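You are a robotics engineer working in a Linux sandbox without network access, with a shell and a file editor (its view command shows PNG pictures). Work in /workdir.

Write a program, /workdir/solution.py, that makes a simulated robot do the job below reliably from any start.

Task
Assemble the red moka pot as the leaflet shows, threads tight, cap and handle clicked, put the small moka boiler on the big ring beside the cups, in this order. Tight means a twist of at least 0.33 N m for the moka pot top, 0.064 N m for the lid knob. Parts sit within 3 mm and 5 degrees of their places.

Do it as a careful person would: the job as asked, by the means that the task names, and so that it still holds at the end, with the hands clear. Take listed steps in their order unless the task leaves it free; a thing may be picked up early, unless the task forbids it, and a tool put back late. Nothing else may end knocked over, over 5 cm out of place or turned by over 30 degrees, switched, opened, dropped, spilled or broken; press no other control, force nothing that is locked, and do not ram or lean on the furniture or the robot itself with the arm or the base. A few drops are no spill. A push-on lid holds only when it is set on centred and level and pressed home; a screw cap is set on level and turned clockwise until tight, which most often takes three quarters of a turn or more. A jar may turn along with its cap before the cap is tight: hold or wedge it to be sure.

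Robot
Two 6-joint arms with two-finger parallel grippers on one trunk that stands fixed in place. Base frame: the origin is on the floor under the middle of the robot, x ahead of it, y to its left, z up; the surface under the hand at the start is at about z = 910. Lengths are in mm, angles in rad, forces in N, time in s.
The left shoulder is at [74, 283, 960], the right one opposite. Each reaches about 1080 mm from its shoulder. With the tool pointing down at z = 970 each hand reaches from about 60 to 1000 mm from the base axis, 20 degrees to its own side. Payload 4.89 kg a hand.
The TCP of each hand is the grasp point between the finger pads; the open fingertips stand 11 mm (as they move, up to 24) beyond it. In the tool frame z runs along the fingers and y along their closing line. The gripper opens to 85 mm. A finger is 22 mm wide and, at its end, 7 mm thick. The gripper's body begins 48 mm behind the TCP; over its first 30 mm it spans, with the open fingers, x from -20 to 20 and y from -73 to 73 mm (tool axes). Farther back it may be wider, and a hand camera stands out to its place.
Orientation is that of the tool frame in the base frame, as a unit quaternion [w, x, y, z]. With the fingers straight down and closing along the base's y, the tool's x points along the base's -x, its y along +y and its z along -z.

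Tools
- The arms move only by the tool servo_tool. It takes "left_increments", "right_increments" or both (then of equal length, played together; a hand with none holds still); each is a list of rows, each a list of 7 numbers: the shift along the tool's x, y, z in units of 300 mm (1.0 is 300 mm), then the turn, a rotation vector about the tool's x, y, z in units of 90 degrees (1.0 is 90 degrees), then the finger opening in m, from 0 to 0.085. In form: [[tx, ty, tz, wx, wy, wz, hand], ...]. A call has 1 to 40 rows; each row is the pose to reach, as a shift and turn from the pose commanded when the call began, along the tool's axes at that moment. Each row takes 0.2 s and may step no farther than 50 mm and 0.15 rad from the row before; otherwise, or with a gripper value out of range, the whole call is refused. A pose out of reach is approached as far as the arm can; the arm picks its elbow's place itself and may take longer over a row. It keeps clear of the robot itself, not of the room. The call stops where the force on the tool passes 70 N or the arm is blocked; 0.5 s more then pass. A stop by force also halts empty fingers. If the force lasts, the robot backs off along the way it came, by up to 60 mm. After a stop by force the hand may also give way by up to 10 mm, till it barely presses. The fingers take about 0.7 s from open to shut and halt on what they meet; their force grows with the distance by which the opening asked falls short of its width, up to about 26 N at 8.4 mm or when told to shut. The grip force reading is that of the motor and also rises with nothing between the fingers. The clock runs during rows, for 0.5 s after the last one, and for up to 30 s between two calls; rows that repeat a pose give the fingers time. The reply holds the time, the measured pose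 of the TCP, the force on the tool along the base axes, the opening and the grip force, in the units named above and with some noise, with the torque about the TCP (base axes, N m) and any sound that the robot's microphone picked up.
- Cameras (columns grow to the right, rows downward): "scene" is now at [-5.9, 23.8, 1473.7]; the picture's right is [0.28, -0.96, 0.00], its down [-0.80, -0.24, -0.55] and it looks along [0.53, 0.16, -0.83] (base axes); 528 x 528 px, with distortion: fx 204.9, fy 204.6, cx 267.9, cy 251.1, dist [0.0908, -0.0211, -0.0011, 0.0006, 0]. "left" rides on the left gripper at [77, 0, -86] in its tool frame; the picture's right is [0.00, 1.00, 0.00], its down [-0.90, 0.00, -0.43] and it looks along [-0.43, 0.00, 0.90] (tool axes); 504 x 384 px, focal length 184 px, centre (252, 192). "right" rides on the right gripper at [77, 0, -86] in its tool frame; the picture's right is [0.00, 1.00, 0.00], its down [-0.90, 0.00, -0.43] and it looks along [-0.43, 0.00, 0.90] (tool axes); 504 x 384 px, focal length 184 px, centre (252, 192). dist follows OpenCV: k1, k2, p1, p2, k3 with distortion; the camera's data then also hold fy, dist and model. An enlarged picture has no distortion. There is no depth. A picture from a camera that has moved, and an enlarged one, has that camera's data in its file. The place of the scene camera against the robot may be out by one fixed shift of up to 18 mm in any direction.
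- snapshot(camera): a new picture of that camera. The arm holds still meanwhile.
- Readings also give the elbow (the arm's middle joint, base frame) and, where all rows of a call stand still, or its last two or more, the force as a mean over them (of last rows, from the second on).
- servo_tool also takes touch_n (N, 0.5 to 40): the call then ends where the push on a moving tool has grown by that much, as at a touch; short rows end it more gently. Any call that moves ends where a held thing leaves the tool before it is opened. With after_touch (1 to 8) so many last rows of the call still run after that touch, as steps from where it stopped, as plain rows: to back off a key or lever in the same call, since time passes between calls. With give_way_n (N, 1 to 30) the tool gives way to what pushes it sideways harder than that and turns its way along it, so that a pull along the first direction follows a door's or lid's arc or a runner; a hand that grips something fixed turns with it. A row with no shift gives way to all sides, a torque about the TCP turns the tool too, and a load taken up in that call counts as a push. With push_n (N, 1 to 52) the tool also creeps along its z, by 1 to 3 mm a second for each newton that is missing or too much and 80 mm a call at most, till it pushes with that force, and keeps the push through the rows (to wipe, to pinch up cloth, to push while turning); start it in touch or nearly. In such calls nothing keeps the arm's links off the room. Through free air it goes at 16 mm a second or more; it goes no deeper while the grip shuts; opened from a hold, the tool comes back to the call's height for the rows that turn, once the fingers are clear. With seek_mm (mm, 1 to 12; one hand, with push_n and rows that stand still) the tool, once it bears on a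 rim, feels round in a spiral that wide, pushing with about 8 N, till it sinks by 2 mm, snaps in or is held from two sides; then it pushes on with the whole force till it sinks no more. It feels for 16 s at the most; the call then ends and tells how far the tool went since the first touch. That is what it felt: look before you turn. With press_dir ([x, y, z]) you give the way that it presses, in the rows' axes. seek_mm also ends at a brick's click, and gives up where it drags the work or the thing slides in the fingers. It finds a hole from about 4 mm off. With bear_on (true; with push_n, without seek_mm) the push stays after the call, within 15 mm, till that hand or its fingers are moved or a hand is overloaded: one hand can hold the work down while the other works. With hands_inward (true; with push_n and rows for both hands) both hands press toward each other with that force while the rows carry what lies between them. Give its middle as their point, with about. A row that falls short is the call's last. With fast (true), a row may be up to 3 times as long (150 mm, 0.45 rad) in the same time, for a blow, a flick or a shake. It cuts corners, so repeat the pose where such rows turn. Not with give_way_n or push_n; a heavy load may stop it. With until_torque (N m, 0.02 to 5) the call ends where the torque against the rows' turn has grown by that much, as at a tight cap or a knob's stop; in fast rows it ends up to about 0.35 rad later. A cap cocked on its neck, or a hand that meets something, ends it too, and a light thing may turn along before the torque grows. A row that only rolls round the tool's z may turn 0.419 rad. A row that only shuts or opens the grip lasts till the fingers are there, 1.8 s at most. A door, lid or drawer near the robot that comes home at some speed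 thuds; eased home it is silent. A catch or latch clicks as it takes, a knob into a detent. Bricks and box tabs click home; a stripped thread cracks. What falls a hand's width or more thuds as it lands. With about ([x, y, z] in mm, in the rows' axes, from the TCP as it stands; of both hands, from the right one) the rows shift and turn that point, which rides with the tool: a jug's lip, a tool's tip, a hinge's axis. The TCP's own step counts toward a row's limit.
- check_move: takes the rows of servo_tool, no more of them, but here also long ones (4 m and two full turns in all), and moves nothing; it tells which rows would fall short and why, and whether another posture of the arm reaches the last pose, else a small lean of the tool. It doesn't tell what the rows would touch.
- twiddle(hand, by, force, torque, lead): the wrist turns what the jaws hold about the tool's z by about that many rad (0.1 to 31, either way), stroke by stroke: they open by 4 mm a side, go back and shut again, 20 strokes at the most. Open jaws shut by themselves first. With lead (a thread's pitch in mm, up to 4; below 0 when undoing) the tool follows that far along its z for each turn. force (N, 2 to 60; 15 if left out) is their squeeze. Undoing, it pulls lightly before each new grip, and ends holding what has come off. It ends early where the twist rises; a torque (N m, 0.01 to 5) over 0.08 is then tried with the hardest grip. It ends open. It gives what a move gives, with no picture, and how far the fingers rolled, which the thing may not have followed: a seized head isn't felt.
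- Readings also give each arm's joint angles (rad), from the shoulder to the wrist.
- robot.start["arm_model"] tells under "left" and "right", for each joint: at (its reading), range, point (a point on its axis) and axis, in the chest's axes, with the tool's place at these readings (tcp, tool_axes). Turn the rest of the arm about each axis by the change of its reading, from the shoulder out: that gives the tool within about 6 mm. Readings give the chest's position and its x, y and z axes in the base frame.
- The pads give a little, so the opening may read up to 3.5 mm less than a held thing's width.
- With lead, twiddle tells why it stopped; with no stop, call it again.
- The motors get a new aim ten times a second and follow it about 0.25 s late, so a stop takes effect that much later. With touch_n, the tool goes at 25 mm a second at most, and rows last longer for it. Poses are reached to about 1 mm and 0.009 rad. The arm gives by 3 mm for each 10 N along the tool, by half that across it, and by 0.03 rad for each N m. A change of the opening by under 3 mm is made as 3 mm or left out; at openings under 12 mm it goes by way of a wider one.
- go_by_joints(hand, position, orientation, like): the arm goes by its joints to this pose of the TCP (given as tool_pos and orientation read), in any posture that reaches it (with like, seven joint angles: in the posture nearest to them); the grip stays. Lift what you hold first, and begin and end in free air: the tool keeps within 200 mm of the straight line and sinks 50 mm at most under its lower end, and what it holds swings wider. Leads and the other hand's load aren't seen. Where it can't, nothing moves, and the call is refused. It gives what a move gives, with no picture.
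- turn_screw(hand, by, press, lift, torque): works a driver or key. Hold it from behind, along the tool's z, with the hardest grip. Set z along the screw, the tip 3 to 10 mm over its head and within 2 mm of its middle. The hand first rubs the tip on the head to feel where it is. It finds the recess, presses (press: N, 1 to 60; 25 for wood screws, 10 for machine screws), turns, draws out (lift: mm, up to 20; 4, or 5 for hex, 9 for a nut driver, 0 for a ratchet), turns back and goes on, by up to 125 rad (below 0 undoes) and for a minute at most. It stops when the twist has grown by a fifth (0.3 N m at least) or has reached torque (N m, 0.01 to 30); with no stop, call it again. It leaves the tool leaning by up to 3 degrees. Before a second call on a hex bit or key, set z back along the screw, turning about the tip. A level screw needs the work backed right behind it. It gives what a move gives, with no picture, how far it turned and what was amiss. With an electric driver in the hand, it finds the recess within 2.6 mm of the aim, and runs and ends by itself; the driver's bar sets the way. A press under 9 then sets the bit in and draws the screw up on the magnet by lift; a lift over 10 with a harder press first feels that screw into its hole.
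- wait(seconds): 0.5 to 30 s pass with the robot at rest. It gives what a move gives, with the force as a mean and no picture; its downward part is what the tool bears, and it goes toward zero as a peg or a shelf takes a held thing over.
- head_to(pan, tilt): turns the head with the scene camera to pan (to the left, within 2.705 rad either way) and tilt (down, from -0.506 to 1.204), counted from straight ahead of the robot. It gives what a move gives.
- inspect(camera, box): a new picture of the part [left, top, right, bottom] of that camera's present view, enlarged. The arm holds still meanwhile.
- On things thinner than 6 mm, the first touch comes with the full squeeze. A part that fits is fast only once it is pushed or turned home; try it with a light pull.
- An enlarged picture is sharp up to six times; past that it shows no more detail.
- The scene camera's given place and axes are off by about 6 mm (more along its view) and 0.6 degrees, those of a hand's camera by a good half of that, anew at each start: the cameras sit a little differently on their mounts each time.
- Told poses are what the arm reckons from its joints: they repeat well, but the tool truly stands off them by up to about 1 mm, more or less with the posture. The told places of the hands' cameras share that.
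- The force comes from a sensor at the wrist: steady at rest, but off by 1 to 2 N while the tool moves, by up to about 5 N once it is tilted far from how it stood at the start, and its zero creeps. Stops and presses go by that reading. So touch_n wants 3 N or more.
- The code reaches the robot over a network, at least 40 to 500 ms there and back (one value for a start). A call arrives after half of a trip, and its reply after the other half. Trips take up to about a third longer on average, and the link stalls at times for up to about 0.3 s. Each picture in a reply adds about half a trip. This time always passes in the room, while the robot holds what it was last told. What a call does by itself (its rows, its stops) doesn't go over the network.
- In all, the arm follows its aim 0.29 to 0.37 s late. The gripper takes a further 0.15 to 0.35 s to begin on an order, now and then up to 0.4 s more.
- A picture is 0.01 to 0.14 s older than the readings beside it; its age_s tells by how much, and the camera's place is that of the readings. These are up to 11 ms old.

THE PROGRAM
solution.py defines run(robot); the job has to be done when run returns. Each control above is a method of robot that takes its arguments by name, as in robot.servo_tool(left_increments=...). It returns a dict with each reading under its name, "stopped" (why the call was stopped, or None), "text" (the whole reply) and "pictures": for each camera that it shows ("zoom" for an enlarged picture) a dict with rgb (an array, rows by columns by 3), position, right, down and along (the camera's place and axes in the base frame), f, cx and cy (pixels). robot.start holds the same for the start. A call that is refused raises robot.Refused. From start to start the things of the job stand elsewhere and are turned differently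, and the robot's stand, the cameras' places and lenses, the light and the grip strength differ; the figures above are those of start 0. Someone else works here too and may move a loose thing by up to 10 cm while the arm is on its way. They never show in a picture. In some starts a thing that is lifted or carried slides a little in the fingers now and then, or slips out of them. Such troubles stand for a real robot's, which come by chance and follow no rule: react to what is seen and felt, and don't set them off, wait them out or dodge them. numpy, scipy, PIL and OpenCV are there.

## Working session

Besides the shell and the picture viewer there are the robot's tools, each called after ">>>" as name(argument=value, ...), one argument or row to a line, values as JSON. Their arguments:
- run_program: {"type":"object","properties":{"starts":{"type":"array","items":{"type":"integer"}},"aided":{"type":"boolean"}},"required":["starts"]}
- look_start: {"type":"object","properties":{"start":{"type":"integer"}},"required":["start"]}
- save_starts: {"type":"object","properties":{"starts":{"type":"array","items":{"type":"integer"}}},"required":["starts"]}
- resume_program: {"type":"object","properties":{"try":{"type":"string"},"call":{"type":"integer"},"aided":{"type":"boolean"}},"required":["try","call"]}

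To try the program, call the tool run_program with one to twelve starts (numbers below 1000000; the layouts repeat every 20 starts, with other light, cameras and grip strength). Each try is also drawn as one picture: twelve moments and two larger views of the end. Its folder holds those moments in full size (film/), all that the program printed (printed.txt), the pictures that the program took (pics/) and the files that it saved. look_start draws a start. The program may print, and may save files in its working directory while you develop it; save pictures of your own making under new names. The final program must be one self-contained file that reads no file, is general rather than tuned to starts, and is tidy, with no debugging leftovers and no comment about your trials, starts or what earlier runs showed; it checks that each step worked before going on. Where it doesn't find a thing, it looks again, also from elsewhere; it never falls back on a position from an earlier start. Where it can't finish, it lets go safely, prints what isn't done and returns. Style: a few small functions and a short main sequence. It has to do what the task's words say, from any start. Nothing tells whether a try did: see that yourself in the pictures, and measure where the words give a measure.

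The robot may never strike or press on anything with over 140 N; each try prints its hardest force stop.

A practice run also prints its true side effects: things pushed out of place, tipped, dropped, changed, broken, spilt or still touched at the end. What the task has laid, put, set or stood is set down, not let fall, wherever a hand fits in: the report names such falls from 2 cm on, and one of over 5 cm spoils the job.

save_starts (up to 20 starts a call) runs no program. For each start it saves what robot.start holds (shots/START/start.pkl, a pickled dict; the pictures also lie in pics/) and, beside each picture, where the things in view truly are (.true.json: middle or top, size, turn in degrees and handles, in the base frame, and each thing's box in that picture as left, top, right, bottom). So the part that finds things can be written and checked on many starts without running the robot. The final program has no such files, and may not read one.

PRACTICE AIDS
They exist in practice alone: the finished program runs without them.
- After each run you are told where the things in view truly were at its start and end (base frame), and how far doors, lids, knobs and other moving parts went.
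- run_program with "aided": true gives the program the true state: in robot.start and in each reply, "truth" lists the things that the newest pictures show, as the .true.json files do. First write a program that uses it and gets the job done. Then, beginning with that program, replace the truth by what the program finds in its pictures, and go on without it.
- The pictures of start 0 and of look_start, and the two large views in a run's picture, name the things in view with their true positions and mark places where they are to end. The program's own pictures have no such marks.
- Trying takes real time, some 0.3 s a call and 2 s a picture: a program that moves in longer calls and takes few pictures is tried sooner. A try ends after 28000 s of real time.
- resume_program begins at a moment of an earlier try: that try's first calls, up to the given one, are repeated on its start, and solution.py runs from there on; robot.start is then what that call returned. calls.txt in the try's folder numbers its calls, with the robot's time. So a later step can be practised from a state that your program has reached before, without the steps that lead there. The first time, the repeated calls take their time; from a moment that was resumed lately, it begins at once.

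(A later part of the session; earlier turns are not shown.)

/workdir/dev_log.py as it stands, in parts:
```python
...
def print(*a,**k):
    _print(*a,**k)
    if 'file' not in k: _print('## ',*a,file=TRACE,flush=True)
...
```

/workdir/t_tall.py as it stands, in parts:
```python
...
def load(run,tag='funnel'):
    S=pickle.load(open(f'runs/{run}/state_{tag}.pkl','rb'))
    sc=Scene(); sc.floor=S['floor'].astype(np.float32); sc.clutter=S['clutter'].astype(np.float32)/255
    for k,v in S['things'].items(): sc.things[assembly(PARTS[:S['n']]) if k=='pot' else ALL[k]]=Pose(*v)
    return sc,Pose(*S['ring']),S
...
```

```bash
cd /workdir; grep -n "Trouble" runs/058_start178/trace.txt | head; n=$(grep -n "Trouble" runs/058_start178/trace.txt | head -1 | cut -d: -f1); sed -n "$((n-30)),$((n+75))p" runs/058_start178/trace.txt | cut -c1-230
```

```text
525:##  Trouble: row 1 steps farther than a row can; nothing moved
532:##  Trouble: row 1 steps farther than a row can; nothing moved
600:##  Trouble: row 1 steps farther than a row can; nothing moved
607:##  Trouble: row 1 steps farther than a row can; nothing moved
614:##  Trouble: row 1 steps farther than a row can; nothing moved
682:##  Trouble: row 1 steps farther than a row can; nothing moved
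689:##  Trouble: row 1 steps farther than a row can; nothing moved
  # fit_on_pot cap 0.66 at [ 630.9  101.7 1012.4] d [-0.1  0.4 -0.1] rot [-0.  -0.2 -0. ] tilt 0.2 yaw 179 true [630.0, 103.0] foot 1012.0 tilt 0 yaw 83.0
  # > install handle real 981 cpu 102
  # > measure_seat handle left real 981 cpu 102
351 567.6 l 2  [666.7, 24.4, 1103.7] F [-0.2, 0.3, 0.2] T [-0.04, -0.02, 0.03] g 0.0 19.4 J6 0.391 
352 inspect left 93
353 569.9 l 6  [666.3, 178.8, 1103.7] F [-0.7, -0.6, 0.1] T [0.09, -0.12, 0.01] g 0.0 19.1 J6 0.171 
354 inspect left 94
  # fit_anyhow pot 0.49 at [630.7 101.4 909.8] d [-0.3  0.2  0.3] rot [ 0.1  0.1 -0. ] tilt 0.0 yaw 179 true [630.0, 101.0] foot 910.0 tilt 0 yaw 10.0
  # fit_anyhow pot 0.50 at [630.8 101.4 909.8] d [ 0.1  0.  -0. ] rot [ 0.  -0.   0.4] tilt 0.0 yaw 180 true [630.0, 101.0] foot 910.0 tilt 0 yaw 10.0
  # measure_seat top 0.55 at [630.7 101.5 956.8] d [-0.1  0.1  0. ] rot [-0.   0.  -0.3] tilt 0.0 yaw 179 true [626.0, 103.0] foot 956.5 tilt 0 yaw -180.0
  # > take handle  right  real 988 cpu 104
355 575.8 l 16  [419.6, 559.7, 1299.3] F [0.1, -0.4, 0.3] T [0.08, 0.02, 0.02] g 0.0 19.4 J6 -0.726 
356 580.9 r 21  [541.8, -179.2, 1013.3] F [0.0, -0.1, 0.6] T [0.02, 0.01, 0.01] g 25.9 0.1 J6 0.208 
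357 inspect right 95
358 583.1 r 6  [540.6, -23.4, 1012.9] F [-0.4, -0.4, 0.9] T [0.06, -0.04, 0.01] g 25.9 0.0 J6 0.469 
359 inspect right 96
  # fit_anyhow handle 0.55 at [ 499.8 -100.7  925.8] d [-0.2  0.3 -0.3] rot [ 0.1 -0.1  0. ] tilt 89.3 yaw -90 true [487.0, -111.0] foot 896.5 tilt 90 yaw -90.0
360 584.8 r 2  [540.3, -23.8, 1017.1] F [0.5, -0.1, 0.5] T [0.03, 0.09, -0.01] g 25.9 0.0 J6 0.469 
361 587.0 r 7  [481.4, -122.3, 993.7] F [0.1, 0.1, 0.8] T [-0.01, 0.04, 0.0] g 25.9 0.0 J6 0.349 
362 inspect right 97
  # locate handle 0.51 at [ 499.8 -100.8  925.9] d [-0.  -0.   0.1] rot [-0.2  0.9  0.6] tilt 90.2 yaw -89 true [487.0, -111.0] foot 896.5 tilt 90 yaw -90.0
363 588.6 r 2  [482.7, -122.0, 986.4] F [0.3, 0.2, 1.2] T [0.0, 0.08, 0.01] g 25.9 0.0 J6 0.337 
364 590.8 r 7 touch_n=4 [482.9, -122.1, 952.3] F [0.0, 0.1, 1.1] T [0.0, 0.02, 0.01] g 25.9 0.1 J6 0.339 
365 592.4 r 4 touch_n=4 [482.6, -122.0, 944.7] F [-0.2, -0.1, 0.9] T [0.01, 0.0, 0.01] g 25.9 0.0 J6 0.339 
366 594.0 r 1  [482.5, -122.0, 944.7] F [0.0, -0.3, 1.0] T [0.06, 0.02, 0.01] g 13.1 21.9 J6 0.339 
367 595.6 r 4  [482.8, -122.1, 959.1] F [-0.5, -0.1, 0.4] T [0.04, -0.05, -0.01] g 13.1 21.6 J6 0.339 
  # > hand_over right real 1009 cpu 105
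368 597.3 r 2  [481.8, -122.1, 979.8] F [0.2, 0.4, -0.2] T [-0.05, 0.05, -0.02] g 13.1 21.8 J6 0.339 
369 600.9 r 14  [552.9, -23.5, 1051.3] F [-1.3, 0.6, 0.2] T [-0.14, -0.15, 0.0] g 13.1 21.9 J6 -1.318 
370 607.5 l 30  [531.8, 132.3, 1169.0] F [0.1, -0.5, 2.3] T [0.28, -0.07, 0.06] g 30.1 0.0 J6 -3.063 left hand out of reach, approached as far as the arm can: row 29 (row 29: joint 6 at its end (1 is at the shoulder); short by 6.0
##  Trouble: row 1 steps farther than a row can; nothing moved
371 609.1 r 3  [552.8, -23.7, 1080.6] F [-1.2, 0.5, 0.0] T [-0.11, -0.16, 0.03] g 13.1 21.1 J6 -1.318 
  # > install handle real 1026 cpu 105
  # > hand_over right real 1026 cpu 105
372 614.6 l 23  [419.2, 558.3, 1305.1] F [-0.6, -0.1, 0.6] T [0.0, -0.06, -0.01] g 30.1 0.1 J6 -0.714 
373 616.6 r 3  [552.8, -23.7, 1050.7] F [-1.3, 1.6, 1.1] T [-0.33, -0.16, 0.03] g 13.1 22.3 J6 -1.318 
374 623.3 l 30  [532.4, 134.4, 1163.5] F [0.1, 0.1, 1.8] T [0.16, -0.05, 0.08] g 30.1 0.1 J6 -3.06 left hand out of reach, approached as far as the arm can: row 29 (row 29: joint 6 at its end (1 is at the shoulder); short by 6.0 m
##  Trouble: row 1 steps farther than a row can; nothing moved
375 624.9 r 3  [553.0, -23.6, 1081.0] F [-1.0, 1.1, 0.3] T [-0.2, -0.12, 0.03] g 13.1 22.3 J6 -1.328 
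  # > install handle real 1045 cpu 106
  # > set_down right  real 1045 cpu 106
376 630.4 l 23  [418.0, 560.3, 1299.6] F [-0.6, -0.2, 0.5] T [0.03, -0.07, 0.01] g 30.1 0.1 J6 -0.726 
377 634.1 r 13  [571.4, -126.0, 964.1] F [-0.1, -0.2, 1.0] T [0.03, 0.02, 0.02] g 13.1 22.1 J6 -0.236 
378 635.3 r 2  [571.3, -126.2, 959.2] F [0.2, -0.2, 0.7] T [0.02, 0.04, 0.0] g 13.1 21.5 J6 -0.237 
379 638.1 r 23 touch_n=4 [571.3, -126.0, 944.9] F [0.0, 0.3, 1.9] T [-0.05, 0.05, 0.01] g 13.1 22.0 J6 -0.236 stopped in row 10 (right hand): the force on the tool changed by as much as was asked; the commanded pose now lies on th
  # release handle foot [575.9 -98.6 926.4] tilt 89.9
380 639.5 r 1  [571.3, -126.0, 944.9] F [-0.3, 0.0, 1.0] T [-0.01, -0.02, 0.01] g 24.0 0.1 J6 -0.236 
381 640.8 r 3  [571.4, -126.0, 972.4] F [-0.3, 0.0, 0.3] T [-0.01, -0.03, -0.02] g 24.0 0.2 J6 -0.236 
  # > look_for handle real 1063 cpu 107
382 642.0 r 2  [571.6, -126.2, 1011.6] F [0.3, -0.2, 0.3] T [0.02, 0.09, -0.01] g 24.0 0.1 J6 -0.237 
383 644.2 r 7  [644.0, -57.7, 1149.9] F [-0.1, -0.3, 0.4] T [0.05, 0.01, -0.01] g 24.0 0.1 J6 0.361 
384 inspect right 98
385 646.3 r 4  [544.9, -57.4, 1149.8] F [0.4, 0.1, 1.0] T [-0.01, 0.1, 0.01] g 24.0 0.1 J6 0.421 
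386 inspect right 99
387 648.1 r 4  [544.2, -156.3, 1149.9] F [0.2, -0.3, 0.7] T [0.04, 0.07, 0.0] g 24.0 0.1 J6 0.255 
388 inspect right 100
389 650.0 r 4  [644.3, -156.9, 1150.0] F [-0.3, -0.6, 0.7] T [0.08, -0.01, 0.0] g 24.0 0.0 J6 0.213 
390 inspect right 101
  # > see_on_counter handle   real 1073 cpu 107
  # candidates handle [(array([575., -99., 925.]), 88), (array([ 586., -115.,  913.]), 81), (array([ 585., -104.,  926.]), 90), (array([589., -91., 926.]), 92), (array([578., -91., 926.]), 89)] true [570.0, -115.0] foot 896.5 tilt
391 676.3 r 5  [679.1, -194.4, 1031.7] F [-0.2, -0.4, 1.1] T [0.03, 0.01, 0.0] g 24.0 0.0 J6 0.145 
392 inspect right 102
393 678.7 r 7  [617.9, -19.9, 1034.3] F [0.1, -0.9, 0.7] T [0.12, 0.04, 0.01] g 24.0 0.0 J6 0.424 
394 inspect right 103
  # see_on_counter handle 0.61 at [575.4 -98.9 925.4] d [ 0.1  0.5 -0. ] rot [ 0.4  1.5 -0.1] tilt 89.1 yaw -59 true [570.0, -115.0] foot 896.5 tilt 90 yaw -60.0
  # <genexpr> handle 0.61 at [575.4 -98.9 925.4] d [ 0.  -0.  -0.3] rot [-0.3 -0.   0.3] tilt 89.1 yaw -59 true [570.0, -115.0] foot 896.5 tilt 90 yaw -60.0
  # <genexpr> handle 0.61 at [575.4 -98.9 925.4] d [ 0.  -0.  -0.3] rot [-0.4 -0.1  0.3] tilt 89.1 yaw -59 true [570.0, -115.0] foot 896.5 tilt 90 yaw -60.0
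  # <genexpr> handle 0.36 at [ 575.8 -101.1  939.2] d [-2.2  2.5 -3. ] rot [ 9.9 22.2 11.3] tilt 84.7 yaw -58 true [570.0, -115.0] foot 896.5 tilt 90 yaw -60.0
  # <genexpr> handle 0.16 at [ 590.3 -123.4  950.7] d [ 1.  -0.8  2.1] rot [-7.6 -7.8  3.4] tilt 38.8 yaw 27 true [570.0, -115.0] foot 896.5 tilt 90 yaw -60.0
  # <genexpr> handle 0.06 at [556.  -91.2 949.4] d [ 0.2 -0.5 -1.6] rot [-8.5 -1.  -2. ] tilt 4.4 yaw -1 true [570.0, -115.0] foot 896.5 tilt 90 yaw -60.0
  # <genexpr> handle 0.15 at [ 572.8 -122.2  957.8] d [ 2.6  0.4 -0.8] rot [-4.4  0.9  2.8] tilt 18.3 yaw 29 true [570.0, -115.0] foot 896.5 tilt 90 yaw -60.0
  # <genexpr> handle 0.14 at [ 587.  -117.9  948.4] d [ 1.1 -2.  -2. ] rot [-5.8 -1.2 -5.6] tilt 36.0 yaw 14 true [570.0, -115.0] foot 896.5 tilt 90 yaw -60.0
  # <genexpr> handle 0.27 at [ 579.5 -110.   940.8] d [-0.   0.1 -0.3] rot [-1.5 -0.6 -0.2] tilt 80.9 yaw 113 true [570.0, -115.0] foot 896.5 tilt 90 yaw -60.0
  # <genexpr> handle 0.33 at [ 577.  -101.6  925.5] d [ 0.  -0.1 -0.1] rot [-2.1  0.   0.5] tilt 89.4 yaw 120 true [570.0, -115.0] foot 896.5 tilt 90 yaw -60.0
  # <genexpr> handle 0.24 at [ 588.8 -103.8  932.3] d [-0.2  0.1 -0.1] rot [-0.3 -1.  -0.8] tilt 116.0 yaw -150 true [570.0, -115.0] foot 896.5 tilt 90 yaw -60.0
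  # <genexpr> handle 0.36 at [ 579.3 -109.3  945.2] d [-0.4  0.4 -0.2] rot [-2.9 -2.1 -1.2] tilt 86.4 yaw -55 true [570.0, -115.0] foot 896.5 tilt 90 yaw -60.0
  # <genexpr> handle 0.41 at [ 580.4 -107.6  911.8] d [-1.6  2.5 -1.3] rot [0.9 8.8 0.5] tilt 91.6 yaw -57 true [570.0, -115.0] foot 896.5 tilt 90 yaw -60.0
  # > measure_seat handle left real 1122 cpu 136
395 689.2 r 23  [519.6, -640.4, 1299.9] F [0.2, 0.1, 0.5] T [-0.02, 0.06, 0.0] g 24.0 0.1 J6 -0.714 
396 693.3 l 16  [669.4, 179.8, 1103.9] F [-0.7, 0.6, 0.7] T [-0.08, -0.08, 0.02] g 30.1 0.0 J6 0.175 
397 inspect left 104
398 695.6 l 6  [666.6, 25.0, 1104.3] F [-0.7, 0.3, 0.6] T [-0.04, -0.09, -0.01] g 30.1 0.0 J6 0.396 
399 inspect left 105
  # fit_anyhow pot 0.50 at [630.9 101.2 909.7] d [ 0.2 -0.3 -0. ] rot [-0.1 -0.  -0. ] tilt 0.1 yaw 180 true [630.0, 101.0] foot 910.0 tilt 0 yaw 10.0
  # fit_anyhow pot 0.50 at [630.9 101.2 909.7] d [ 0.  0. -0.] rot [ 0. -0.  0.] tilt 0.1 yaw 180 true [630.0, 101.0] foot 910.0 tilt 0 yaw 10.0
  # measure_seat top 0.54 at [630.9 101.4 956.7] d [-0.1  0.2  0. ] rot [-0.  -0.   0.2] tilt 0.0 yaw 180 true [626.0, 103.0] foot 956.5 tilt 0 yaw -180.0
  # > take handle  right  real 1139 cpu 138
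400 702.4 l 19  [417.8, 559.7, 1300.2] F [-0.9, 0.0, 0.2] T [0.01, -0.13, 0.01] g 30.1 0.0 J6 -0.726 
401 707.6 r 22  [650.5, -144.6, 1013.6] F [-0.2, 0.1, 1.2] T [0.0, 0.02, -0.01] g 24.0 0.1 J6 -0.298 
402 inspect right 106
403 709.9 r 6  [563.5, -3.5, 1033.4] F [0.1, -0.4, 0.7] T [0.07, 0.04, -0.01] g 24.0 0.0 J6 -0.042 
404 inspect right 107
  # fit_anyhow handle 0.54 at [575.3 -99.  925.9] d [-0.1 -0.1  0.5] rot [ 0.2 -0.   0. ] tilt 89.0 yaw -59 true [570.0, -115.0] foot 896.5 tilt 90 yaw -60.0
405 712.6 r 7  [569.0, -126.4, 994.9] F [-0.4, 0.3, 1.3] T [-0.03, 0.0, 0.01] g 24.0 0.0 J6 -0.234 
406 inspect right 108
  # locate handle 0.52 at [575.3 -99.  925.9] d [ 0.   0.  -0.1] rot [-0.2 -0.4 -0. ] tilt 88.8 yaw -59 true [570.0, -115.0] foot 896.5 tilt 90 yaw -60.0
407 714.3 r 2  [568.8, -125.5, 986.1] F [0.0, -0.1, 1.1] T [0.02, 0.06, 0.0] g 24.0 0.0 J6 -0.232 
408 716.5 r 7 touch_n=4 [569.9, -126.0, 952.2] F [-0.3, -0.2, 0.7] T [0.02, 0.0, -0.01] g 24.0 0.1 J6 -0.234 
409 718.3 r 5 touch_n=4 [570.1, -126.1, 944.0] F [-0.2, 0.3, 1.1] T [-0.02, 0.02, -0.01] g 24.0 0.0 J6 -0.234 
410 719.8 r 1  [570.1, -126.0, 943.9] F [-0.5, 0.3, 0.7] T [-0.03, -0.03, 0.0] g 13.1 21.8 J6 -0.234 
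411 721.4 r 4  [570.0, -126.2, 959.3] F [0.1, -0.1, -0.2] T [0.01, 0.08, -0.02] g 13.1 21.4 J6 -0.234 
  # > hand_over right real 1164 cpu 139
412 723.2 r 2  [570.3, -126.3, 978.8] F [0.0, 0.3, 0.6] T [-0.05, 0.05, -0.03] g 13.1 21.6 J6 -0.234 
413 726.2 r 11  [553.5, -23.0, 1049.9] F [-1.3, 0.9, -0.5] T [-0.09, -0.15, 0.01] g 13.1 21.8 J6 -1.319 
414 732.9 l 30  [533.2, 132.5, 1168.2] F [-0.3, -0.8, 2.3] T [0.31, -0.09, 0.13] g 30.1 0.0 J6 -3.06 left hand out of reach, approached as far as the arm can: row 29 (row 29: joint 6 at its end (1 is at the shoulder); short by 6.0
##  Trouble: row 1 steps farther than a row can; nothing moved
```

```bash
cd /workdir; sed -n "682,790p" runs/058_start178/trace.txt | grep -v genexpr | cut -c1-200; cat t_offer.py
```

```text
##  Trouble: row 1 steps farther than a row can; nothing moved
463 870.5 r 3  [553.3, -23.4, 1080.2] F [-1.5, 1.2, -0.1] T [-0.18, -0.17, -0.01] g 13.1 21.9 J6 -1.318 
  # > install handle real 1333 cpu 170
  # > hand_over right real 1333 cpu 170
464 876.0 l 23  [420.1, 558.9, 1300.7] F [-0.5, -0.4, 0.3] T [0.05, -0.05, 0.0] g 30.1 0.2 J6 -0.719 
465 877.9 r 3  [553.3, -23.4, 1050.1] F [-1.4, 1.3, 0.1] T [-0.23, -0.17, 0.01] g 13.1 21.6 J6 -1.318 
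466 884.6 l 30  [530.4, 141.1, 1168.8] F [0.1, -0.1, 2.2] T [0.23, -0.08, 0.08] g 30.1 0.2 J6 -3.058 left hand out of reach, approached as far as the arm can: row 29 (row 29: joint 6 at its end (1 is 
##  Trouble: row 1 steps farther than a row can; nothing moved
467 886.2 r 3  [553.3, -23.6, 1079.8] F [-1.2, 0.8, 0.0] T [-0.14, -0.15, 0.02] g 13.1 21.6 J6 -1.318 
  # > install handle real 1352 cpu 171
  # > hand_over right real 1352 cpu 171
468 891.6 l 23  [420.6, 560.6, 1299.2] F [-0.9, -0.1, 0.0] T [0.0, -0.11, -0.01] g 30.1 0.1 J6 -0.726 
469 893.4 r 3  [553.6, -23.4, 1050.8] F [-1.8, 0.8, 0.7] T [-0.21, -0.22, -0.03] g 13.1 22.2 J6 -1.318 
470 898.9 l 24  [536.6, 119.7, 1162.1] F [-0.4, -0.4, 2.3] T [0.28, -0.11, 0.12] g 30.1 0.0 J6 3.061 left hand out of reach, approached as far as the arm can: row 23 (row 23: joint 6 at its end (1 is 
471 905.6 l 30  [504.3, 102.4, 1118.7] F [-0.2, -0.4, 1.9] T [0.24, -0.1, 0.12] g 30.1 0.0 J6 -1.045 
472 909.6 l 16  [488.0, 91.2, 1097.2] F [0.0, -0.5, 2.7] T [0.3, -0.06, 0.09] g 30.1 0.1 J6 -3.065 
473 910.8 l 2  [487.9, 91.2, 1097.1] F [0.0, -0.5, 2.7] T [0.32, -0.05, 0.09] g 30.1 0.1 J6 -3.063 
474 912.0 l 2  [487.9, 91.3, 1097.2] F [-0.1, -0.3, 2.7] T [0.29, -0.07, 0.1] g 30.1 0.1 J6 -3.063 
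475 913.2 l 2  [489.1, 91.4, 1096.2] F [0.3, -0.7, 2.7] T [0.35, -0.02, 0.05] g 30.1 0.1 J6 -3.063 
476 inspect left 120
477 914.8 l 3  [529.1, 43.4, 1145.8] F [0.6, -0.5, 2.3] T [0.27, 0.01, 0.04] g 30.1 0.0 J6 -2.936 
478 916.0 l 2  [529.0, 43.4, 1145.8] F [0.8, -0.6, 1.6] T [0.22, 0.02, 0.02] g 30.1 0.1 J6 -2.936 
479 inspect left 121
480 917.7 l 3  [538.0, 46.6, 1093.2] F [-0.5, -0.6, 2.5] T [0.32, -0.12, 0.15] g 30.1 0.1 J6 -2.948 
481 inspect left 122
482 920.2 l 2  [538.7, 38.2, 1084.9] F [0.2, -0.9, 2.5] T [0.34, -0.02, 0.07] g 30.1 0.0 J6 -2.883 
483 921.6 l 3 touch_n=4 [539.5, 28.4, 1075.2] F [0.0, -0.3, 2.2] T [0.26, -0.05, 0.1] g 30.1 0.0 J6 -2.857 
484 923.2 l 4 touch_n=4 [539.7, 23.2, 1069.5] F [-0.6, -0.2, 2.2] T [0.25, -0.13, 0.15] g 30.1 0.1 J6 -2.843 
485 924.8 l 1  [539.7, 23.1, 1069.5] F [0.3, -1.1, 3.1] T [0.16, -0.04, 0.05] g 16.0 26.2 J6 -2.843 
486 926.2 r 1  [553.5, -23.2, 1050.7] F [-1.7, 1.0, 0.6] T [-0.19, -0.19, -0.02] g 25.9 0.1 J6 -1.318 
487 928.2 r 6  [553.6, -86.7, 1113.7] F [-1.3, 1.2, 0.9] T [-0.25, -0.14, 0.01] g 25.9 0.0 J6 -1.489 
488 929.4 r 2  [553.7, -86.9, 1135.0] F [-1.4, 0.6, -0.1] T [-0.08, -0.14, -0.03] g 25.9 0.0 J6 -1.487 
489 933.8 r 18  [521.5, -639.9, 1299.5] F [-0.1, 0.3, 0.8] T [-0.03, 0.03, -0.01] g 25.9 0.1 J6 -0.712 
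490 inspect left 123
  # check_hold handle 0.51 at [ 533.2    4.8 1050.6] d [-0.6 -0.7 -0.5] rot [ 0.1 -2.2  0.4] tilt 45.6 yaw -1 true [543.0, -6.0] foot 1011.5 tilt 45 yaw 0.0
  # check_hold handle 0.51 at [ 533.2    4.8 1050.6] d [-0.6 -0.7 -0.6] rot [ 0.1 -2.2  0.4] tilt 45.6 yaw -1 true [543.0, -6.0] foot 1011.5 tilt 45 yaw 0.0
  # > measure_seat handle left real 1416 cpu 173
491 936.5 l 7  [555.1, 22.9, 1104.2] F [-0.1, -0.5, 0.4] T [0.04, 0.0, -0.01] g 16.0 26.9 J6 -2.665 
492 inspect left 124
493 939.8 l 11  [552.9, 178.6, 1103.9] F [-0.6, -0.1, 0.3] T [0.01, -0.07, 0.01] g 16.0 27.0 J6 -2.918 
494 inspect left 125
  # fit_anyhow pot 0.40 at [630.9 101.4 909.7] d [-0.1  0.2 -0.2] rot [-0.3 -0.1 -0. ] tilt 0.4 yaw 180 true [630.0, 101.0] foot 910.0 tilt 0 yaw 10.0
  # fit_anyhow pot 0.42 at [630.9 101.4 909.7] d [ 0.  -0.1  0. ] rot [-0.   0.  -0.5] tilt 0.4 yaw 179 true [630.0, 101.0] foot 910.0 tilt 0 yaw 10.0
  # fit_anyhow pot 0.41 at [630.9 101.4 909.7] d [-0.2  0.1 -0.3] rot [-0.3 -0.1 -0. ] tilt 0.4 yaw 180 true [630.0, 101.0] foot 910.0 tilt 0 yaw 10.0
  # fit_anyhow pot 0.42 at [630.8 101.4 909.7] d [-0.1  0.   0. ] rot [ 0.   0.  -0.6] tilt 0.4 yaw 179 true [630.0, 101.0] foot 910.0 tilt 0 yaw 10.0
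  # measure_seat top 0.41 at [630.8 102.2 956.7] d [-0.1  0.8  0. ] rot [-0.  -0.   0.1] tilt 0.0 yaw 179 true [626.0, 103.0] foot 956.5 tilt 0 yaw -180.0
  # > put_in left handle  real 1434 cpu 180
495 952.7 l 27  [583.9, 103.1, 1079.1] F [-0.6, 0.4, 1.1] T [-0.06, -0.09, 0.01] g 16.0 26.5 J6 0.321 
496 inspect left 126
  # check_hold handle 0.56 at [ 590.7  101.6 1051.9] d [-0.6 -0.7  0.8] rot [-0.1  0.1  0. ] tilt 0.4 yaw 179 true [578.0, 104.0] foot 1008.5 tilt 1 yaw 180.0
  # check_hold handle 0.56 at [ 590.7  101.6 1051.9] d [-0.6 -0.7  0.8] rot [-0.1  0.1  0. ] tilt 0.4 yaw 179 true [578.0, 104.0] foot 1008.5 tilt 1 yaw 180.0
497 954.4 l 2  [582.8, 104.1, 1075.4] F [-0.4, 0.4, 0.6] T [-0.05, -0.06, 0.03] g 16.0 26.6 J6 0.319 
498 956.0 l 4 touch_n=4 [580.1, 103.7, 1059.1] F [-0.4, 0.4, 0.6] T [-0.07, -0.03, 0.02] g 16.0 26.2 J6 0.321 
499 957.0 l 1 touch_n=4 [580.2, 103.8, 1059.2] F [-0.6, 0.7, 0.4] T [-0.09, -0.07, 0.02] g 16.0 27.0 J6 0.321 
500 958.1 l 2  [583.4, 104.2, 1058.0] F [-0.8, -0.1, 0.4] T [0.01, -0.11, 0.02] g 16.0 26.5 J6 0.319 
501 959.5 l 10 touch_n=4 [583.2, 104.3, 1056.8] F [-0.4, 0.3, 1.7] T [-0.06, -0.07, 0.02] g 16.0 26.8 J6 0.319 stopped in row 4 (left hand): the force on the tool changed by as much as was asked; the 
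502 960.7 l 2  [583.1, 104.3, 1063.1] F [-0.5, -0.2, 0.0] T [0.01, -0.04, -0.01] g 16.0 26.8 J6 0.319 
503 961.9 l 2  [584.3, 104.4, 1058.4] F [-0.6, -0.7, 0.6] T [0.1, -0.08, -0.01] g 16.0 26.9 J6 0.319 
504 963.3 l 10 touch_n=4 [584.3, 104.5, 1056.8] F [0.0, 0.3, 1.2] T [-0.05, 0.01, 0.02] g 16.0 26.7 J6 0.319 stopped in row 4 (left hand): the force on the tool changed by as much as was asked; the co
505 964.5 l 2  [584.2, 104.2, 1062.8] F [-0.1, 0.2, 0.5] T [-0.03, -0.02, 0.0] g 16.0 26.2 J6 0.319 
506 965.7 l 2  [581.8, 103.4, 1058.8] F [-0.1, 0.5, 0.6] T [-0.07, 0.0, 0.02] g 16.0 26.8 J6 0.326 
507 967.1 l 10 touch_n=4 [582.0, 103.2, 1055.3] F [-0.3, -0.2, 0.0] T [0.03, -0.04, 0.01] g 16.0 26.5 J6 0.326 stopped in row 4 (left hand): the force on the tool changed by as much as was asked; the 
508 968.3 l 2  [582.1, 103.2, 1062.0] F [-0.5, 0.7, 0.7] T [-0.11, -0.05, 0.0] g 16.0 27.3 J6 0.326 
509 969.5 l 2  [582.6, 105.6, 1059.6] F [-0.3, 0.1, -0.3] T [-0.03, -0.04, 0.03] g 16.0 27.7 J6 0.319 
510 970.7 l 2  [582.6, 104.6, 1058.5] F [-0.4, 0.5, 0.4] T [-0.08, -0.05, 0.0] g 16.0 26.7 J6 0.321 
511 972.1 l 10 touch_n=4 [582.5, 104.4, 1056.8] F [-0.4, 0.6, 1.3] T [-0.09, -0.05, 0.02] g 16.0 26.6 J6 0.321 stopped in row 4 (left hand): the force on the tool changed by as much as was asked; the 
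512 973.3 l 2  [582.5, 104.7, 1063.3] F [0.3, 0.5, -0.2] T [-0.1, 0.05, -0.02] g 16.0 26.5 J6 0.321 
513 974.5 l 2  [582.7, 103.6, 1058.7] F [-1.1, 0.6, 0.9] T [-0.1, -0.15, 0.03] g 16.0 26.6 J6 0.323 
514 977.2 l 10 touch_n=4 [582.9, 103.3, 1043.9] F [0.2, 0.3, 1.8] T [-0.06, 0.0, -0.01] g 16.0 26.5 J6 0.323 stopped in row 10 (left hand): the force on the tool changed by as much as was asked; the c
  # release handle foot [ 590.   101.8 1016.8] tilt 0.3
515 979.2 l 1  [582.9, 103.3, 1043.9] F [0.3, 0.1, 1.0] T [-0.01, 0.03, -0.01] g 23.7 0.1 J6 0.323 
516 980.6 l 3  [583.0, 103.7, 1070.9] F [-0.7, 0.6, -0.2] T [-0.07, -0.09, -0.01] g 23.7 0.1 J6 0.323 
  # > see_on_pot handle real 1496 cpu 180
517 981.9 l 2  [584.0, 103.4, 1079.9] F [-0.4, 0.3, 0.6] T [-0.04, -0.05, -0.01] g 23.7 0.0 J6 0.321 
518 983.6 l 5  [645.6, 179.8, 1114.5] F [-0.8, 0.0, 0.0] T [0.0, -0.11, 0.0] g 23.7 0.0 J6 0.18 
519 inspect left 127
520 985.9 l 6  [644.7, 23.8, 1114.7] F [-0.4, 0.2, 0.7] T [-0.04, -0.03, 0.0] g 23.7 0.1 J6 0.408 
521 inspect left 128
  # fit_on_pot handle 0.43 at [ 589.2  102.2 1017.4] d [-1.2  0.4  0.5] rot [-0.  -0.3  0.9] tilt 0.3 yaw -180 true [577.0, 104.0] foot 973.5 tilt 0 yaw -180.0
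  # > click left handle real 1502 cpu 181
522 988.3 l 5  [582.4, 102.5, 1081.3] F [-0.7, -0.2, 0.6] T [0.03, -0.09, 0.01] g 0.0 21.9 J6 0.328 
523 989.5 l 2  [582.5, 101.9, 1064.4] F [-0.1, 0.8, 1.2] T [-0.12, 0.01, 0.01] g 0.0 21.6 J6 0.33 
524 991.5 l 7 touch_n=4 [582.9, 102.0, 1056.6] F [-0.4, 0.4, 2.0] T [-0.06, -0.03, 0.01] g 0.0 21.7 J6 0.33 stopped in row 7 (left hand): the force on the tool changed by as much as was asked; the com
525 993.1 l 4 push_n=16 [582.7, 101.8, 1056.2] F [-2.1, 1.0, 16.2] T [-0.07, -0.06, 0.02] g 0.0 16.5 J6 0.33 
526 994.7 l 4 push_n=22 [582.1, 101.4, 1055.1] F [-2.6, -0.2, 20.9] T [-0.18, -0.06, 0.01] g 0.0 17.6 J6 0.328 heard: snap
527 996.1 l 3  [582.5, 101.7, 1055.2] F [-0.4, -0.8, 5.6] T [-0.15, -0.04, 0.0] g 0.0 17.8 J6 0.328 
528 997.2 l 2  [582.6, 101.5, 1055.3] F [0.2, 0.1, 3.6] T [-0.11, -0.03, 0.01] g 0.0 22.1 J6 0.328 
529 998.4 l 2  [582.6, 102.0, 1085.0] F [0.0, 1.0, 0.2] T [-0.16, 0.01, -0.01] g 0.0 21.7 J6 0.33 
  # > see_on_pot handle real 1520 cpu 181
530 1000.1 l 4  [645.6, 179.6, 1114.2] F [-0.8, -0.3, 0.4] T [0.03, -0.11, -0.03] g 0.0 21.8 J6 0.18 
531 inspect left 129
532 1002.3 l 6  [645.6, 24.2, 1113.3] F [-0.1, 0.3, 0.5] T [-0.04, 0.02, 0.0] g 0.0 21.3 J6 0.398 
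533 inspect left 130
  # fit_on_pot handle 0.41 at [ 589.   102.1 1016.3] d [-1.4  0.2 -0.5] rot [ 0.  -0.4  1. ] tilt 0.4 yaw -180 true [577.0, 104.0] foot 972.5 tilt 0 yaw -180.0
  # > install lid real 1526 cpu 181
  # > measure_seat lid left real 1526 cpu 182
534 1005.0 l 3  [687.0, 25.0, 1115.4] F [-1.7, -0.3, 0.7] T [0.03, -0.23, 0.0] g 0.0 22.1 J6 0.375 
535 inspect left 131
from off import *
class Stop(Exception): pass
class R0:
    Refused=Exception
    start={**{s+'_orientation':[0,0,1,0] for s in('left','right')},'left_tool_pos':[420,560,1300],'right_tool_pos':[520,-640,1300],**{s+k:[0,0,0] for s in('left','right') for k in('_ft_force','_ft_torque')},'left_opening':20,'right_opening':13}
import time
for f in sorted(glob.glob('runs/04[57]*/state_handle.pkl')+glob.glob('runs/050*/state_handle.pkl')):
    S=pickle.load(open(f,'rb')); j=Job(R0); j.built=list(PARTS[:8]); j.pot=assembly(j.built)
    j.scene.floor,j.scene.clutter=S['floor'].astype(np.float32),S['clutter'].astype(np.float32)/255; j.ring=Pose(*S['ring']); j.scene.fence_off(j.ring.p)
    for k,v in S['things'].items(): j.things[j.pot if k=='pot' else [*PARTS,*CUPS,LEAFLET,COVER][k]]=Pose(*v)
    if HANDLE not in j.things: continue
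    arm,tool,hold=j.plan(HANDLE,None,j.arms[::-1]); arm.tool=arm.aim=tool+Z*15; arm.asked=3.5
    arm.load=HANDLE,tool.inverse()@j.things.pop(HANDLE)
    def tv(goal): arm.tool=arm.aim=goal
    arm.travel=tv; j.check_hold=lambda a:0; t=time.time()
    tk=j.other(arm); h=j.offer(arm,tk); tt=tool_at(arm.held(),h,16)
    print(f[5:17],arm.side,'lean',arm.load[1].axis[2].round(2),'hold',SOCKET_HOLDS.index(h),arm.held().p.round(),'yaw',round(math.atan2(arm.tool.axis[1],arm.tool.axis[0])-math.pi/2,2),'rolls',[round(tk.posture(x)[0],2) for x in (tt,tt.back(130),tt@Pose((-50,-30,-70)),tt@Pose((-10,40,-70)))],round(arm.posture(arm.tool)[0],2),round(time.time()-t,1))
```

```bash
cd /workdir; for s in 169 162 200; do echo == $s; n=$(grep -n "> hand_over" runs/058_start$s/trace.txt | head -1 | cut -d: -f1); sed -n "$n,$((n+34))p" runs/058_start$s/trace.txt | cut -c1-250; done; python3 -c "
import pickle
d=pickle.load(open('shots/0/start.pkl','rb'))
for j in d['arm_model']['left']['joints'] if 'joints' in d['arm_model']['left'] else [d['arm_model']['left']]: print(j)
"
```

```text
== 169
  # > hand_over right real 1179 cpu 116
449 744.8 r 2  [501.8, -75.2, 979.8] F [-0.3, -0.1, -0.5] T [0.01, -0.05, -0.01] g 13.3 31.9 J6 0.443 
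450 748.5 r 14  [495.4, 168.2, 1049.1] F [-0.3, 0.5, -0.1] T [-0.03, -0.04, 0.0] g 13.3 32.1 J6 -0.871 
451 755.4 l 30  [479.5, 304.6, 1160.2] F [2.1, 2.1, 0.1] T [-0.22, 0.27, -0.21] g 29.9 0.0 J6 2.543 
452 756.6 l 1  [479.5, 304.6, 1160.2] F [2.1, 2.1, 0.0] T [-0.23, 0.26, -0.22] g 29.9 0.1 J6 2.541 
453 758.1 l 3  [430.3, 283.6, 1095.9] F [2.8, 2.0, 0.4] T [-0.17, 0.32, -0.28] g 29.9 0.1 J6 2.531 
454 inspect left 132
455 759.8 l 3  [470.1, 234.0, 1146.2] F [2.0, 1.6, -0.6] T [-0.24, 0.25, -0.22] g 29.9 0.1 J6 2.74 
456 inspect left 133
457 761.5 l 3  [480.4, 237.7, 1092.9] F [2.4, 2.1, 0.1] T [-0.22, 0.28, -0.24] g 29.9 0.0 J6 2.737 
458 inspect left 134
  # <genexpr> handle 0.10 at [ 472.8  177.6 1053. ] d [-5.7  1.2  4.3] rot [-0.1  3.3 -0.4] tilt 32.0 yaw 0 true [485.0, 183.0] foot 1009.5 tilt 45 yaw 0.0
  # <genexpr> handle 0.09 at [ 474.7  184.9 1059.8] d [-9.7 -0.7  2.2] rot [-2.   0.2  0.8] tilt 15.1 yaw 1 true [485.0, 183.0] foot 1009.5 tilt 45 yaw 0.0
  # <genexpr> handle 0.25 at [ 473.5  194.1 1045.4] d [-1.3  0.5 14.7] rot [-0.3 27.6  1.4] tilt 32.4 yaw -1 true [485.0, 183.0] foot 1009.5 tilt 45 yaw 0.0
  # <genexpr> handle 0.42 at [ 474.3  192.  1048. ] d [ 1.5 -0.3  5.7] rot [-0.2 20.  -1.4] tilt 44.9 yaw 1 true [485.0, 183.0] foot 1009.5 tilt 45 yaw 0.0
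  # <genexpr> handle 0.42 at [ 474.2  191.9 1047.9] d [ 2.5 -0.2 -0.6] rot [-0.6 -0.  -1.1] tilt 44.9 yaw 1 true [485.0, 183.0] foot 1009.5 tilt 45 yaw 0.0
  # <genexpr> handle 0.42 at [ 474.2  191.9 1047.9] d [ 1.1 -0.2 -6.9] rot [ -0.7 -20.1  -1. ] tilt 44.9 yaw 1 true [485.0, 183.0] foot 1009.5 tilt 45 yaw 0.0
  # <genexpr> handle 0.17 at [ 473.5  189.7 1050.9] d [ -2.9   0.4 -16. ] rot [ -2.5 -21.6   2.6] tilt 63.5 yaw 1 true [485.0, 183.0] foot 1009.5 tilt 45 yaw 0.0
  # <genexpr> handle 0.09 at [ 473.6  199.  1038.8] d [-5.9  0.4 -4.8] rot [0.9 6.6 3.1] tilt 111.7 yaw -3 true [485.0, 183.0] foot 1009.5 tilt 45 yaw 0.0
  # <genexpr> handle 0.11 at [ 473.8  197.6 1034.9] d [-8.2  0.2 -5. ] rot [ 1.7 -4.2  3.1] tilt 120.9 yaw -3 true [485.0, 183.0] foot 1009.5 tilt 45 yaw 0.0
459 764.2 l 2  [479.5, 226.8, 1082.6] F [2.5, 1.8, 0.3] T [-0.15, 0.31, -0.27] g 29.9 0.1 J6 2.791 
460 765.6 l 3 touch_n=4 [479.6, 216.7, 1072.3] F [2.6, 3.1, 0.6] T [-0.27, 0.31, -0.27] g 29.9 0.1 J6 2.824 
461 767.2 l 4 touch_n=4 [480.0, 211.0, 1066.9] F [1.7, 2.2, 0.6] T [-0.18, 0.22, -0.19] g 29.9 0.0 J6 2.843 
462 768.7 l 1  [479.9, 211.0, 1066.9] F [2.3, 2.3, 0.3] T [0.0, 0.29, -0.34] g 16.0 43.3 J6 2.843 
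463 770.2 r 1  [495.6, 168.1, 1049.0] F [0.0, 0.2, -0.1] T [0.01, -0.01, 0.04] g 25.5 0.0 J6 -0.873 
464 772.3 r 6  [495.5, 104.0, 1112.4] F [0.2, 1.0, -0.3] T [-0.02, 0.03, 0.06] g 25.5 0.1 J6 -0.988 
465 777.8 r 23  [520.5, -639.7, 1300.1] F [-0.2, -0.1, -0.1] T [0.02, -0.03, 0.0] g 25.5 0.2 J6 -0.714 
466 inspect left 135
  # check_hold handle 0.50 at [ 474.   192.1 1048.3] d [-0.2  0.3 -0.5] rot [ 0.3 -1.7 -0. ] tilt 44.7 yaw 0 true [485.0, 183.0] foot 1009.5 tilt 45 yaw 0.0
  # check_hold handle 0.50 at [ 474.   192.1 1048.3] d [-0.2  0.2 -0.5] rot [ 0.3 -1.7 -0. ] tilt 44.7 yaw 0 true [485.0, 183.0] foot 1009.5 tilt 45 yaw 0.0
  # > put_in left handle  real 1230 cpu 118
467 785.2 l 30  [560.6, 159.2, 1116.0] F [1.0, 0.2, 0.5] T [-0.04, 0.16, 0.0] g 16.0 43.5 J6 0.337 
468 787.1 l 5  [563.7, 157.8, 1078.4] F [1.7, -0.5, 0.0] T [0.06, 0.25, 0.01] g 16.0 43.6 J6 0.229 
469 inspect left 136
  # check_hold handle 0.48 at [ 570.4  157.3 1052. ] d [-0.8 -0.7 -0.1] rot [ 0.1 -0.2  0.7] tilt 0.5 yaw 179 true [558.0, 158.0] foot 1009.5 tilt 0 yaw 179.0
== 162
  # > hand_over right real 1103 cpu 97
381 647.9 r 2  [382.9, -120.9, 978.9] F [-0.1, -0.1, -0.2] T [0.01, -0.01, -0.02] g 13.2 25.9 J6 0.442 
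382 652.0 r 16  [501.4, -36.3, 1048.9] F [-0.1, -2.6, 2.0] T [0.07, 0.01, -0.03] g 13.2 25.9 J6 -1.33 
383 657.8 l 24  [484.7, 98.5, 1161.5] F [1.2, 2.3, 2.5] T [-0.02, 0.16, -0.08] g 30.0 0.1 J6 -3.063 
384 659.2 l 3  [437.0, 77.4, 1097.7] F [1.6, 2.3, 2.4] T [-0.01, 0.19, -0.15] g 30.0 0.1 J6 -2.978 
385 660.5 l 2  [437.2, 77.4, 1097.7] F [1.6, 2.1, 2.2] T [0.0, 0.18, -0.15] g 30.0 0.1 J6 -2.979 
386 661.8 l 2  [437.2, 77.4, 1097.7] F [1.5, 2.3, 2.2] T [-0.03, 0.19, -0.14] g 30.0 0.2 J6 -2.979 
387 663.1 l 2  [437.0, 78.5, 1097.8] F [1.6, 2.1, 2.2] T [-0.02, 0.2, -0.15] g 30.0 0.0 J6 -2.993 
388 inspect left 96
389 665.0 l 3  [477.4, 28.6, 1146.4] F [0.8, 2.1, 1.9] T [-0.05, 0.1, -0.08] g 30.0 0.1 J6 -2.854 
390 inspect left 97
391 666.8 l 3  [486.8, 32.3, 1093.1] F [0.6, 1.8, 2.3] T [0.01, 0.1, -0.05] g 30.0 0.0 J6 -2.871 
392 inspect left 98
  # <genexpr> handle 0.11 at [ 478.9  -27.3 1053.4] d [-6.5  1.2  3.5] rot [ 0.1 -1.9 -4.1] tilt 37.5 yaw 3 true [492.0, -21.0] foot 1009.5 tilt 44 yaw 0.0
  # <genexpr> handle 0.09 at [ 481.   -26.5 1055.3] d [-2.4 -0.8  0.7] rot [ 1.  -1.8 -0.5] tilt 17.4 yaw -0 true [492.0, -21.0] foot 1009.5 tilt 44 yaw 0.0
  # <genexpr> handle 0.07 at [ 481.1  -21.5 1055.1] d [-0.9 -0.9  0.3] rot [ 0.3 -5.1 -0.9] tilt 1.0 yaw 1 true [492.0, -21.0] foot 1009.5 tilt 44 yaw 0.0
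  # <genexpr> handle 0.44 at [ 480.7  -11.8 1049. ] d [-0.2 -0.6  5.9] rot [-0.3 19.7 -0.9] tilt 44.3 yaw 1 true [492.0, -21.0] foot 1009.5 tilt 44 yaw 0.0
  # <genexpr> handle 0.44 at [ 480.7  -11.8 1049.1] d [ 1.  -0.6 -0.4] rot [-0.5 -0.3 -0.8] tilt 44.3 yaw 1 true [492.0, -21.0] foot 1009.5 tilt 44 yaw 0.0
  # <genexpr> handle 0.44 at [ 480.7  -11.8 1049. ] d [-0.1 -0.6 -6.7] rot [ -0.6 -20.4  -0.7] tilt 44.3 yaw 1 true [492.0, -21.0] foot 1009.5 tilt 44 yaw 0.0
  # <genexpr> handle 0.13 at [ 480.9  -13.3 1049.7] d [ -2.7  -0.7 -13.7] rot [ -0.4 -11.2  -1.7] tilt 73.5 yaw 1 true [492.0, -21.0] foot 1009.5 tilt 44 yaw 0.0
  # <genexpr> handle 0.08 at [ 481.3   -6.2 1037.6] d [-4.  -1.1 -4.3] rot [-0.8  2.  -1.3] tilt 106.8 yaw 1 true [492.0, -21.0] foot 1009.5 tilt 44 yaw 0.0
  # <genexpr> handle 0.11 at [ 480.    -5.6 1036.7] d [-9.7  0.1 -5.4] rot [ 0.7 -4.5  4. ] tilt 120.3 yaw -3 true [492.0, -21.0] foot 1009.5 tilt 44 yaw 0.0
393 669.7 l 2  [486.9, 22.4, 1083.8] F [1.3, 2.2, 2.4] T [-0.02, 0.18, -0.13] g 30.0 0.2 J6 -2.812 
394 671.2 l 3 touch_n=4 [487.1, 12.3, 1073.7] F [0.9, 2.3, 2.6] T [0.0, 0.14, -0.09] g 30.0 0.0 J6 -2.786 
395 672.9 l 4 touch_n=4 [486.9, 7.1, 1067.9] F [1.2, 2.3, 2.5] T [-0.01, 0.17, -0.1] g 30.0 0.0 J6 -2.772 
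396 674.5 l 1  [486.9, 7.0, 1068.1] F [0.9, 1.6, 3.1] T [-0.16, 0.13, -0.06] g 15.9 28.7 J6 -2.772 
397 675.8 r 1  [501.3, -35.9, 1048.7] F [-0.1, -2.6, 2.2] T [0.07, 0.01, -0.03] g 26.1 0.2 J6 -1.33 
398 677.9 r 6  [501.2, -100.3, 1112.2] F [0.1, -2.1, 2.5] T [0.02, 0.04, -0.03] g 26.1 0.0 J6 -1.525 
399 679.5 r 3  [500.7, -100.2, 1168.6] F [0.0, -2.4, 1.9] T [0.09, 0.02, -0.03] g 26.1 0.0 J6 -1.524 
400 684.0 r 18  [520.0, -640.1, 1300.3] F [-0.1, 0.0, 0.2] T [-0.01, -0.01, -0.01] g 26.1 0.0 J6 -0.71 
401 inspect left 99
  # check_hold handle 0.53 at [ 480.   -11.5 1048.5] d [-0.7 -0.6  0.1] rot [-0.  -1.3  0.1] tilt 44.3 yaw -0 true [492.0, -21.0] foot 1009.5 tilt 44 yaw 0.0
  # check_hold handle 0.52 at [ 480.   -11.5 1048.6] d [-0.7 -0.6  0.1] rot [-0.  -1.3  0.1] tilt 44.3 yaw -0 true [492.0, -21.0] foot 1009.5 tilt 44 yaw 0.0
  # > put_in left handle  real 1160 cpu 100
402 691.6 l 30  [468.6, 123.9, 1115.8] F [-0.4, 0.3, -0.2] T [-0.03, -0.08, 0.02] g 15.9 28.6 J6 0.379 
== 200
  # > hand_over right real 1316 cpu 203
470 778.8 r 2  [403.5, -99.9, 979.3] F [-0.7, 0.6, -0.6] T [-0.09, -0.08, 0.03] g 13.2 21.3 J6 0.393 
471 782.2 r 13  [436.6, -43.9, 1050.5] F [-2.9, 0.9, -3.0] T [0.2, -0.29, -0.21] g 13.2 20.8 J6 -1.314 
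472 789.0 l 30  [422.1, 91.9, 1162.6] F [-2.4, -0.8, 1.6] T [0.14, -0.22, 0.22] g 30.0 0.0 J6 -3.061 
473 789.9 l 1  [421.9, 91.9, 1161.9] F [-2.4, -0.8, 1.6] T [0.14, -0.21, 0.22] g 30.0 0.1 J6 -3.058 
474 791.1 l 3  [372.3, 71.3, 1098.2] F [-2.5, -0.5, 1.8] T [0.15, -0.22, 0.24] g 30.0 0.1 J6 -2.957 
475 inspect left 131
476 792.6 l 3  [411.9, 21.5, 1147.4] F [-3.0, -0.7, 1.5] T [0.1, -0.27, 0.27] g 30.0 0.1 J6 -2.803 
477 inspect left 132
478 794.0 l 3  [422.1, 25.4, 1094.9] F [-2.4, -0.6, 2.3] T [0.19, -0.21, 0.22] g 30.0 0.0 J6 -2.824 
479 inspect left 133
  # <genexpr> handle 0.09 at [ 413.4  -34.8 1056.4] d [-7.4  1.9  2.7] rot [-0.3 -5.3 -5.4] tilt 40.7 yaw 4 true [426.0, -29.0] foot 1011.5 tilt 47 yaw 0.0
  # <genexpr> handle 0.09 at [ 415.2  -36.7 1054.4] d [1.4 0.1 0.6] rot [ 1.1  0.5 -0.3] tilt 14.8 yaw -1 true [426.0, -29.0] foot 1011.5 tilt 47 yaw 0.0
  # <genexpr> handle 0.09 at [ 416.   -26.9 1059.1] d [-3.9 -0.6  0. ] rot [0.6 2.6 1. ] tilt 7.4 yaw -1 true [426.0, -29.0] foot 1011.5 tilt 47 yaw 0.0
  # <genexpr> handle 0.42 at [ 415.4  -18.7 1051. ] d [-0.7 -0.   6. ] rot [-0.4 21.4 -0.2] tilt 46.2 yaw 0 true [426.0, -29.0] foot 1011.5 tilt 47 yaw 0.0
  # <genexpr> handle 0.41 at [ 415.4  -18.7 1051.1] d [ 0.3 -0.  -0.4] rot [-0.4  1.3 -0.1] tilt 46.2 yaw 0 true [426.0, -29.0] foot 1011.5 tilt 47 yaw 0.0
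  # <genexpr> handle 0.41 at [ 415.3  -18.9 1050.8] d [-0.5  0.1 -6.7] rot [ -0.4 -18.6  -0.3] tilt 46.3 yaw 0 true [426.0, -29.0] foot 1011.5 tilt 47 yaw 0.0
  # <genexpr> handle 0.40 at [ 415.4  -18.9 1051.1] d [ -4.   -0.  -12.4] rot [ -0.6 -38.    0. ] tilt 47.0 yaw 0 true [426.0, -29.0] foot 1011.5 tilt 47 yaw 0.0
  # <genexpr> handle 0.06 at [ 415.6  -18.9 1035.4] d [ 2.2 -0.2 -5.5] rot [-0.6 -8.4  1. ] tilt 96.7 yaw -0 true [426.0, -29.0] foot 1011.5 tilt 47 yaw 0.0
  # <genexpr> handle 0.12 at [ 415.6  -22.9 1021. ] d [ 9.2 -0.2 -0.3] rot [-0.3 -5.   1.9] tilt 120.1 yaw -1 true [426.0, -29.0] foot 1011.5 tilt 47 yaw 0.0
480 796.5 l 2  [421.6, 16.8, 1084.8] F [-2.7, -0.8, 1.8] T [0.17, -0.22, 0.27] g 30.0 0.1 J6 -2.787 
481 797.8 l 3 touch_n=4 [422.1, 6.5, 1075.0] F [-2.8, -0.1, 1.9] T [0.11, -0.25, 0.27] g 30.0 0.0 J6 -2.756 
482 799.5 l 5 touch_n=4 [421.8, 0.2, 1069.3] F [-2.8, -0.6, 1.9] T [0.15, -0.24, 0.27] g 30.0 0.1 J6 -2.737 
483 801.0 l 1  [422.0, 0.3, 1069.3] F [-2.9, -1.0, 1.8] T [0.31, -0.27, 0.26] g 16.0 26.5 J6 -2.737 
484 802.3 r 1  [436.6, -43.9, 1050.3] F [-2.3, 0.8, -3.4] T [0.26, -0.21, -0.15] g 26.0 0.1 J6 -1.312 
485 804.2 r 6  [436.1, -107.6, 1114.1] F [-2.9, 0.6, -3.1] T [0.24, -0.29, -0.2] g 26.0 0.0 J6 -1.539 
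486 805.3 r 2  [436.2, -107.7, 1134.2] F [-2.2, -0.1, -3.2] T [0.34, -0.21, -0.15] g 26.0 0.1 J6 -1.539 
487 809.7 r 18  [520.2, -639.9, 1300.7] F [-1.6, 0.6, -1.6] T [-0.1, -0.22, 0.03] g 26.0 0.1 J6 -0.709 
488 inspect left 134
  # check_hold handle 0.48 at [ 416.7  -17.1 1052.3] d [ 1.3 -0.2 -2. ] rot [-0.1 -2.1  0.1] tilt 46.4 yaw -1 true [426.0, -30.0] foot 1010.5 tilt 47 yaw 0.0
  # check_hold handle 0.42 at [ 415.3  -18.5 1050.3] d [-0.1 -0.7  0.3] rot [-0.5 -1.2  0.9] tilt 46.7 yaw -1 true [426.0, -30.0] foot 1010.5 tilt 47 yaw 0.0
  # > put_in left handle  real 1363 cpu 206
489 816.9 l 30  [467.7, 78.0, 1114.2] F [-1.2, -0.1, -0.4] T [-0.03, -0.18, -0.01] g 16.0 26.6 J6 0.34 
490 818.6 l 5  [469.4, 80.1, 1078.4] F [-0.9, 0.4, -0.1] T [-0.09, -0.12, 0.01] g 16.0 26.2 J6 0.456 
491 inspect left 135
{'at': [-0.09913, -0.02356, 0.0, 1.41337, 1.38771, 1.57149, -0.09687], 'range': [[-2.96706, 2.96706], [-1.65806, 1.95477], [0.0, 0.0], [0.03491, 2.86234], [-1.15192, 4.76475], [-2.96706, 2.96706], [-3.05433, 3.05433]], 'point': [[60.0, 420.0, 0.0], [73.7, 282.7, 0.0], [73.7, 282.7, 0.0], [50.8, 412.0, 424.9], [434.5, 450.2, 495.4], [447.0, 323.8, 495.4], [546.3, 333.8, 395.2]], 'axis': [[0.0, 0.0, -1.0], [-0.099, 0.9951, 0.0], [0.0, 0.0, 0.0], [-0.099, 0.9951, 0.0], [0.099, -0.9951, 0.0], [0.9951, 0.099, -0.0022], [0.0023, -0.0005, 1.0]], 'slides': [False, False, False, False, False, False, False], 'tcp': [546.0, 333.9, 253.1], 'tool_axes': [[-1.0, -0.0023, 0.0023], [-0.0023, 1.0, 0.0005], [-0.0023, 0.0005, -1.0]]}
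```

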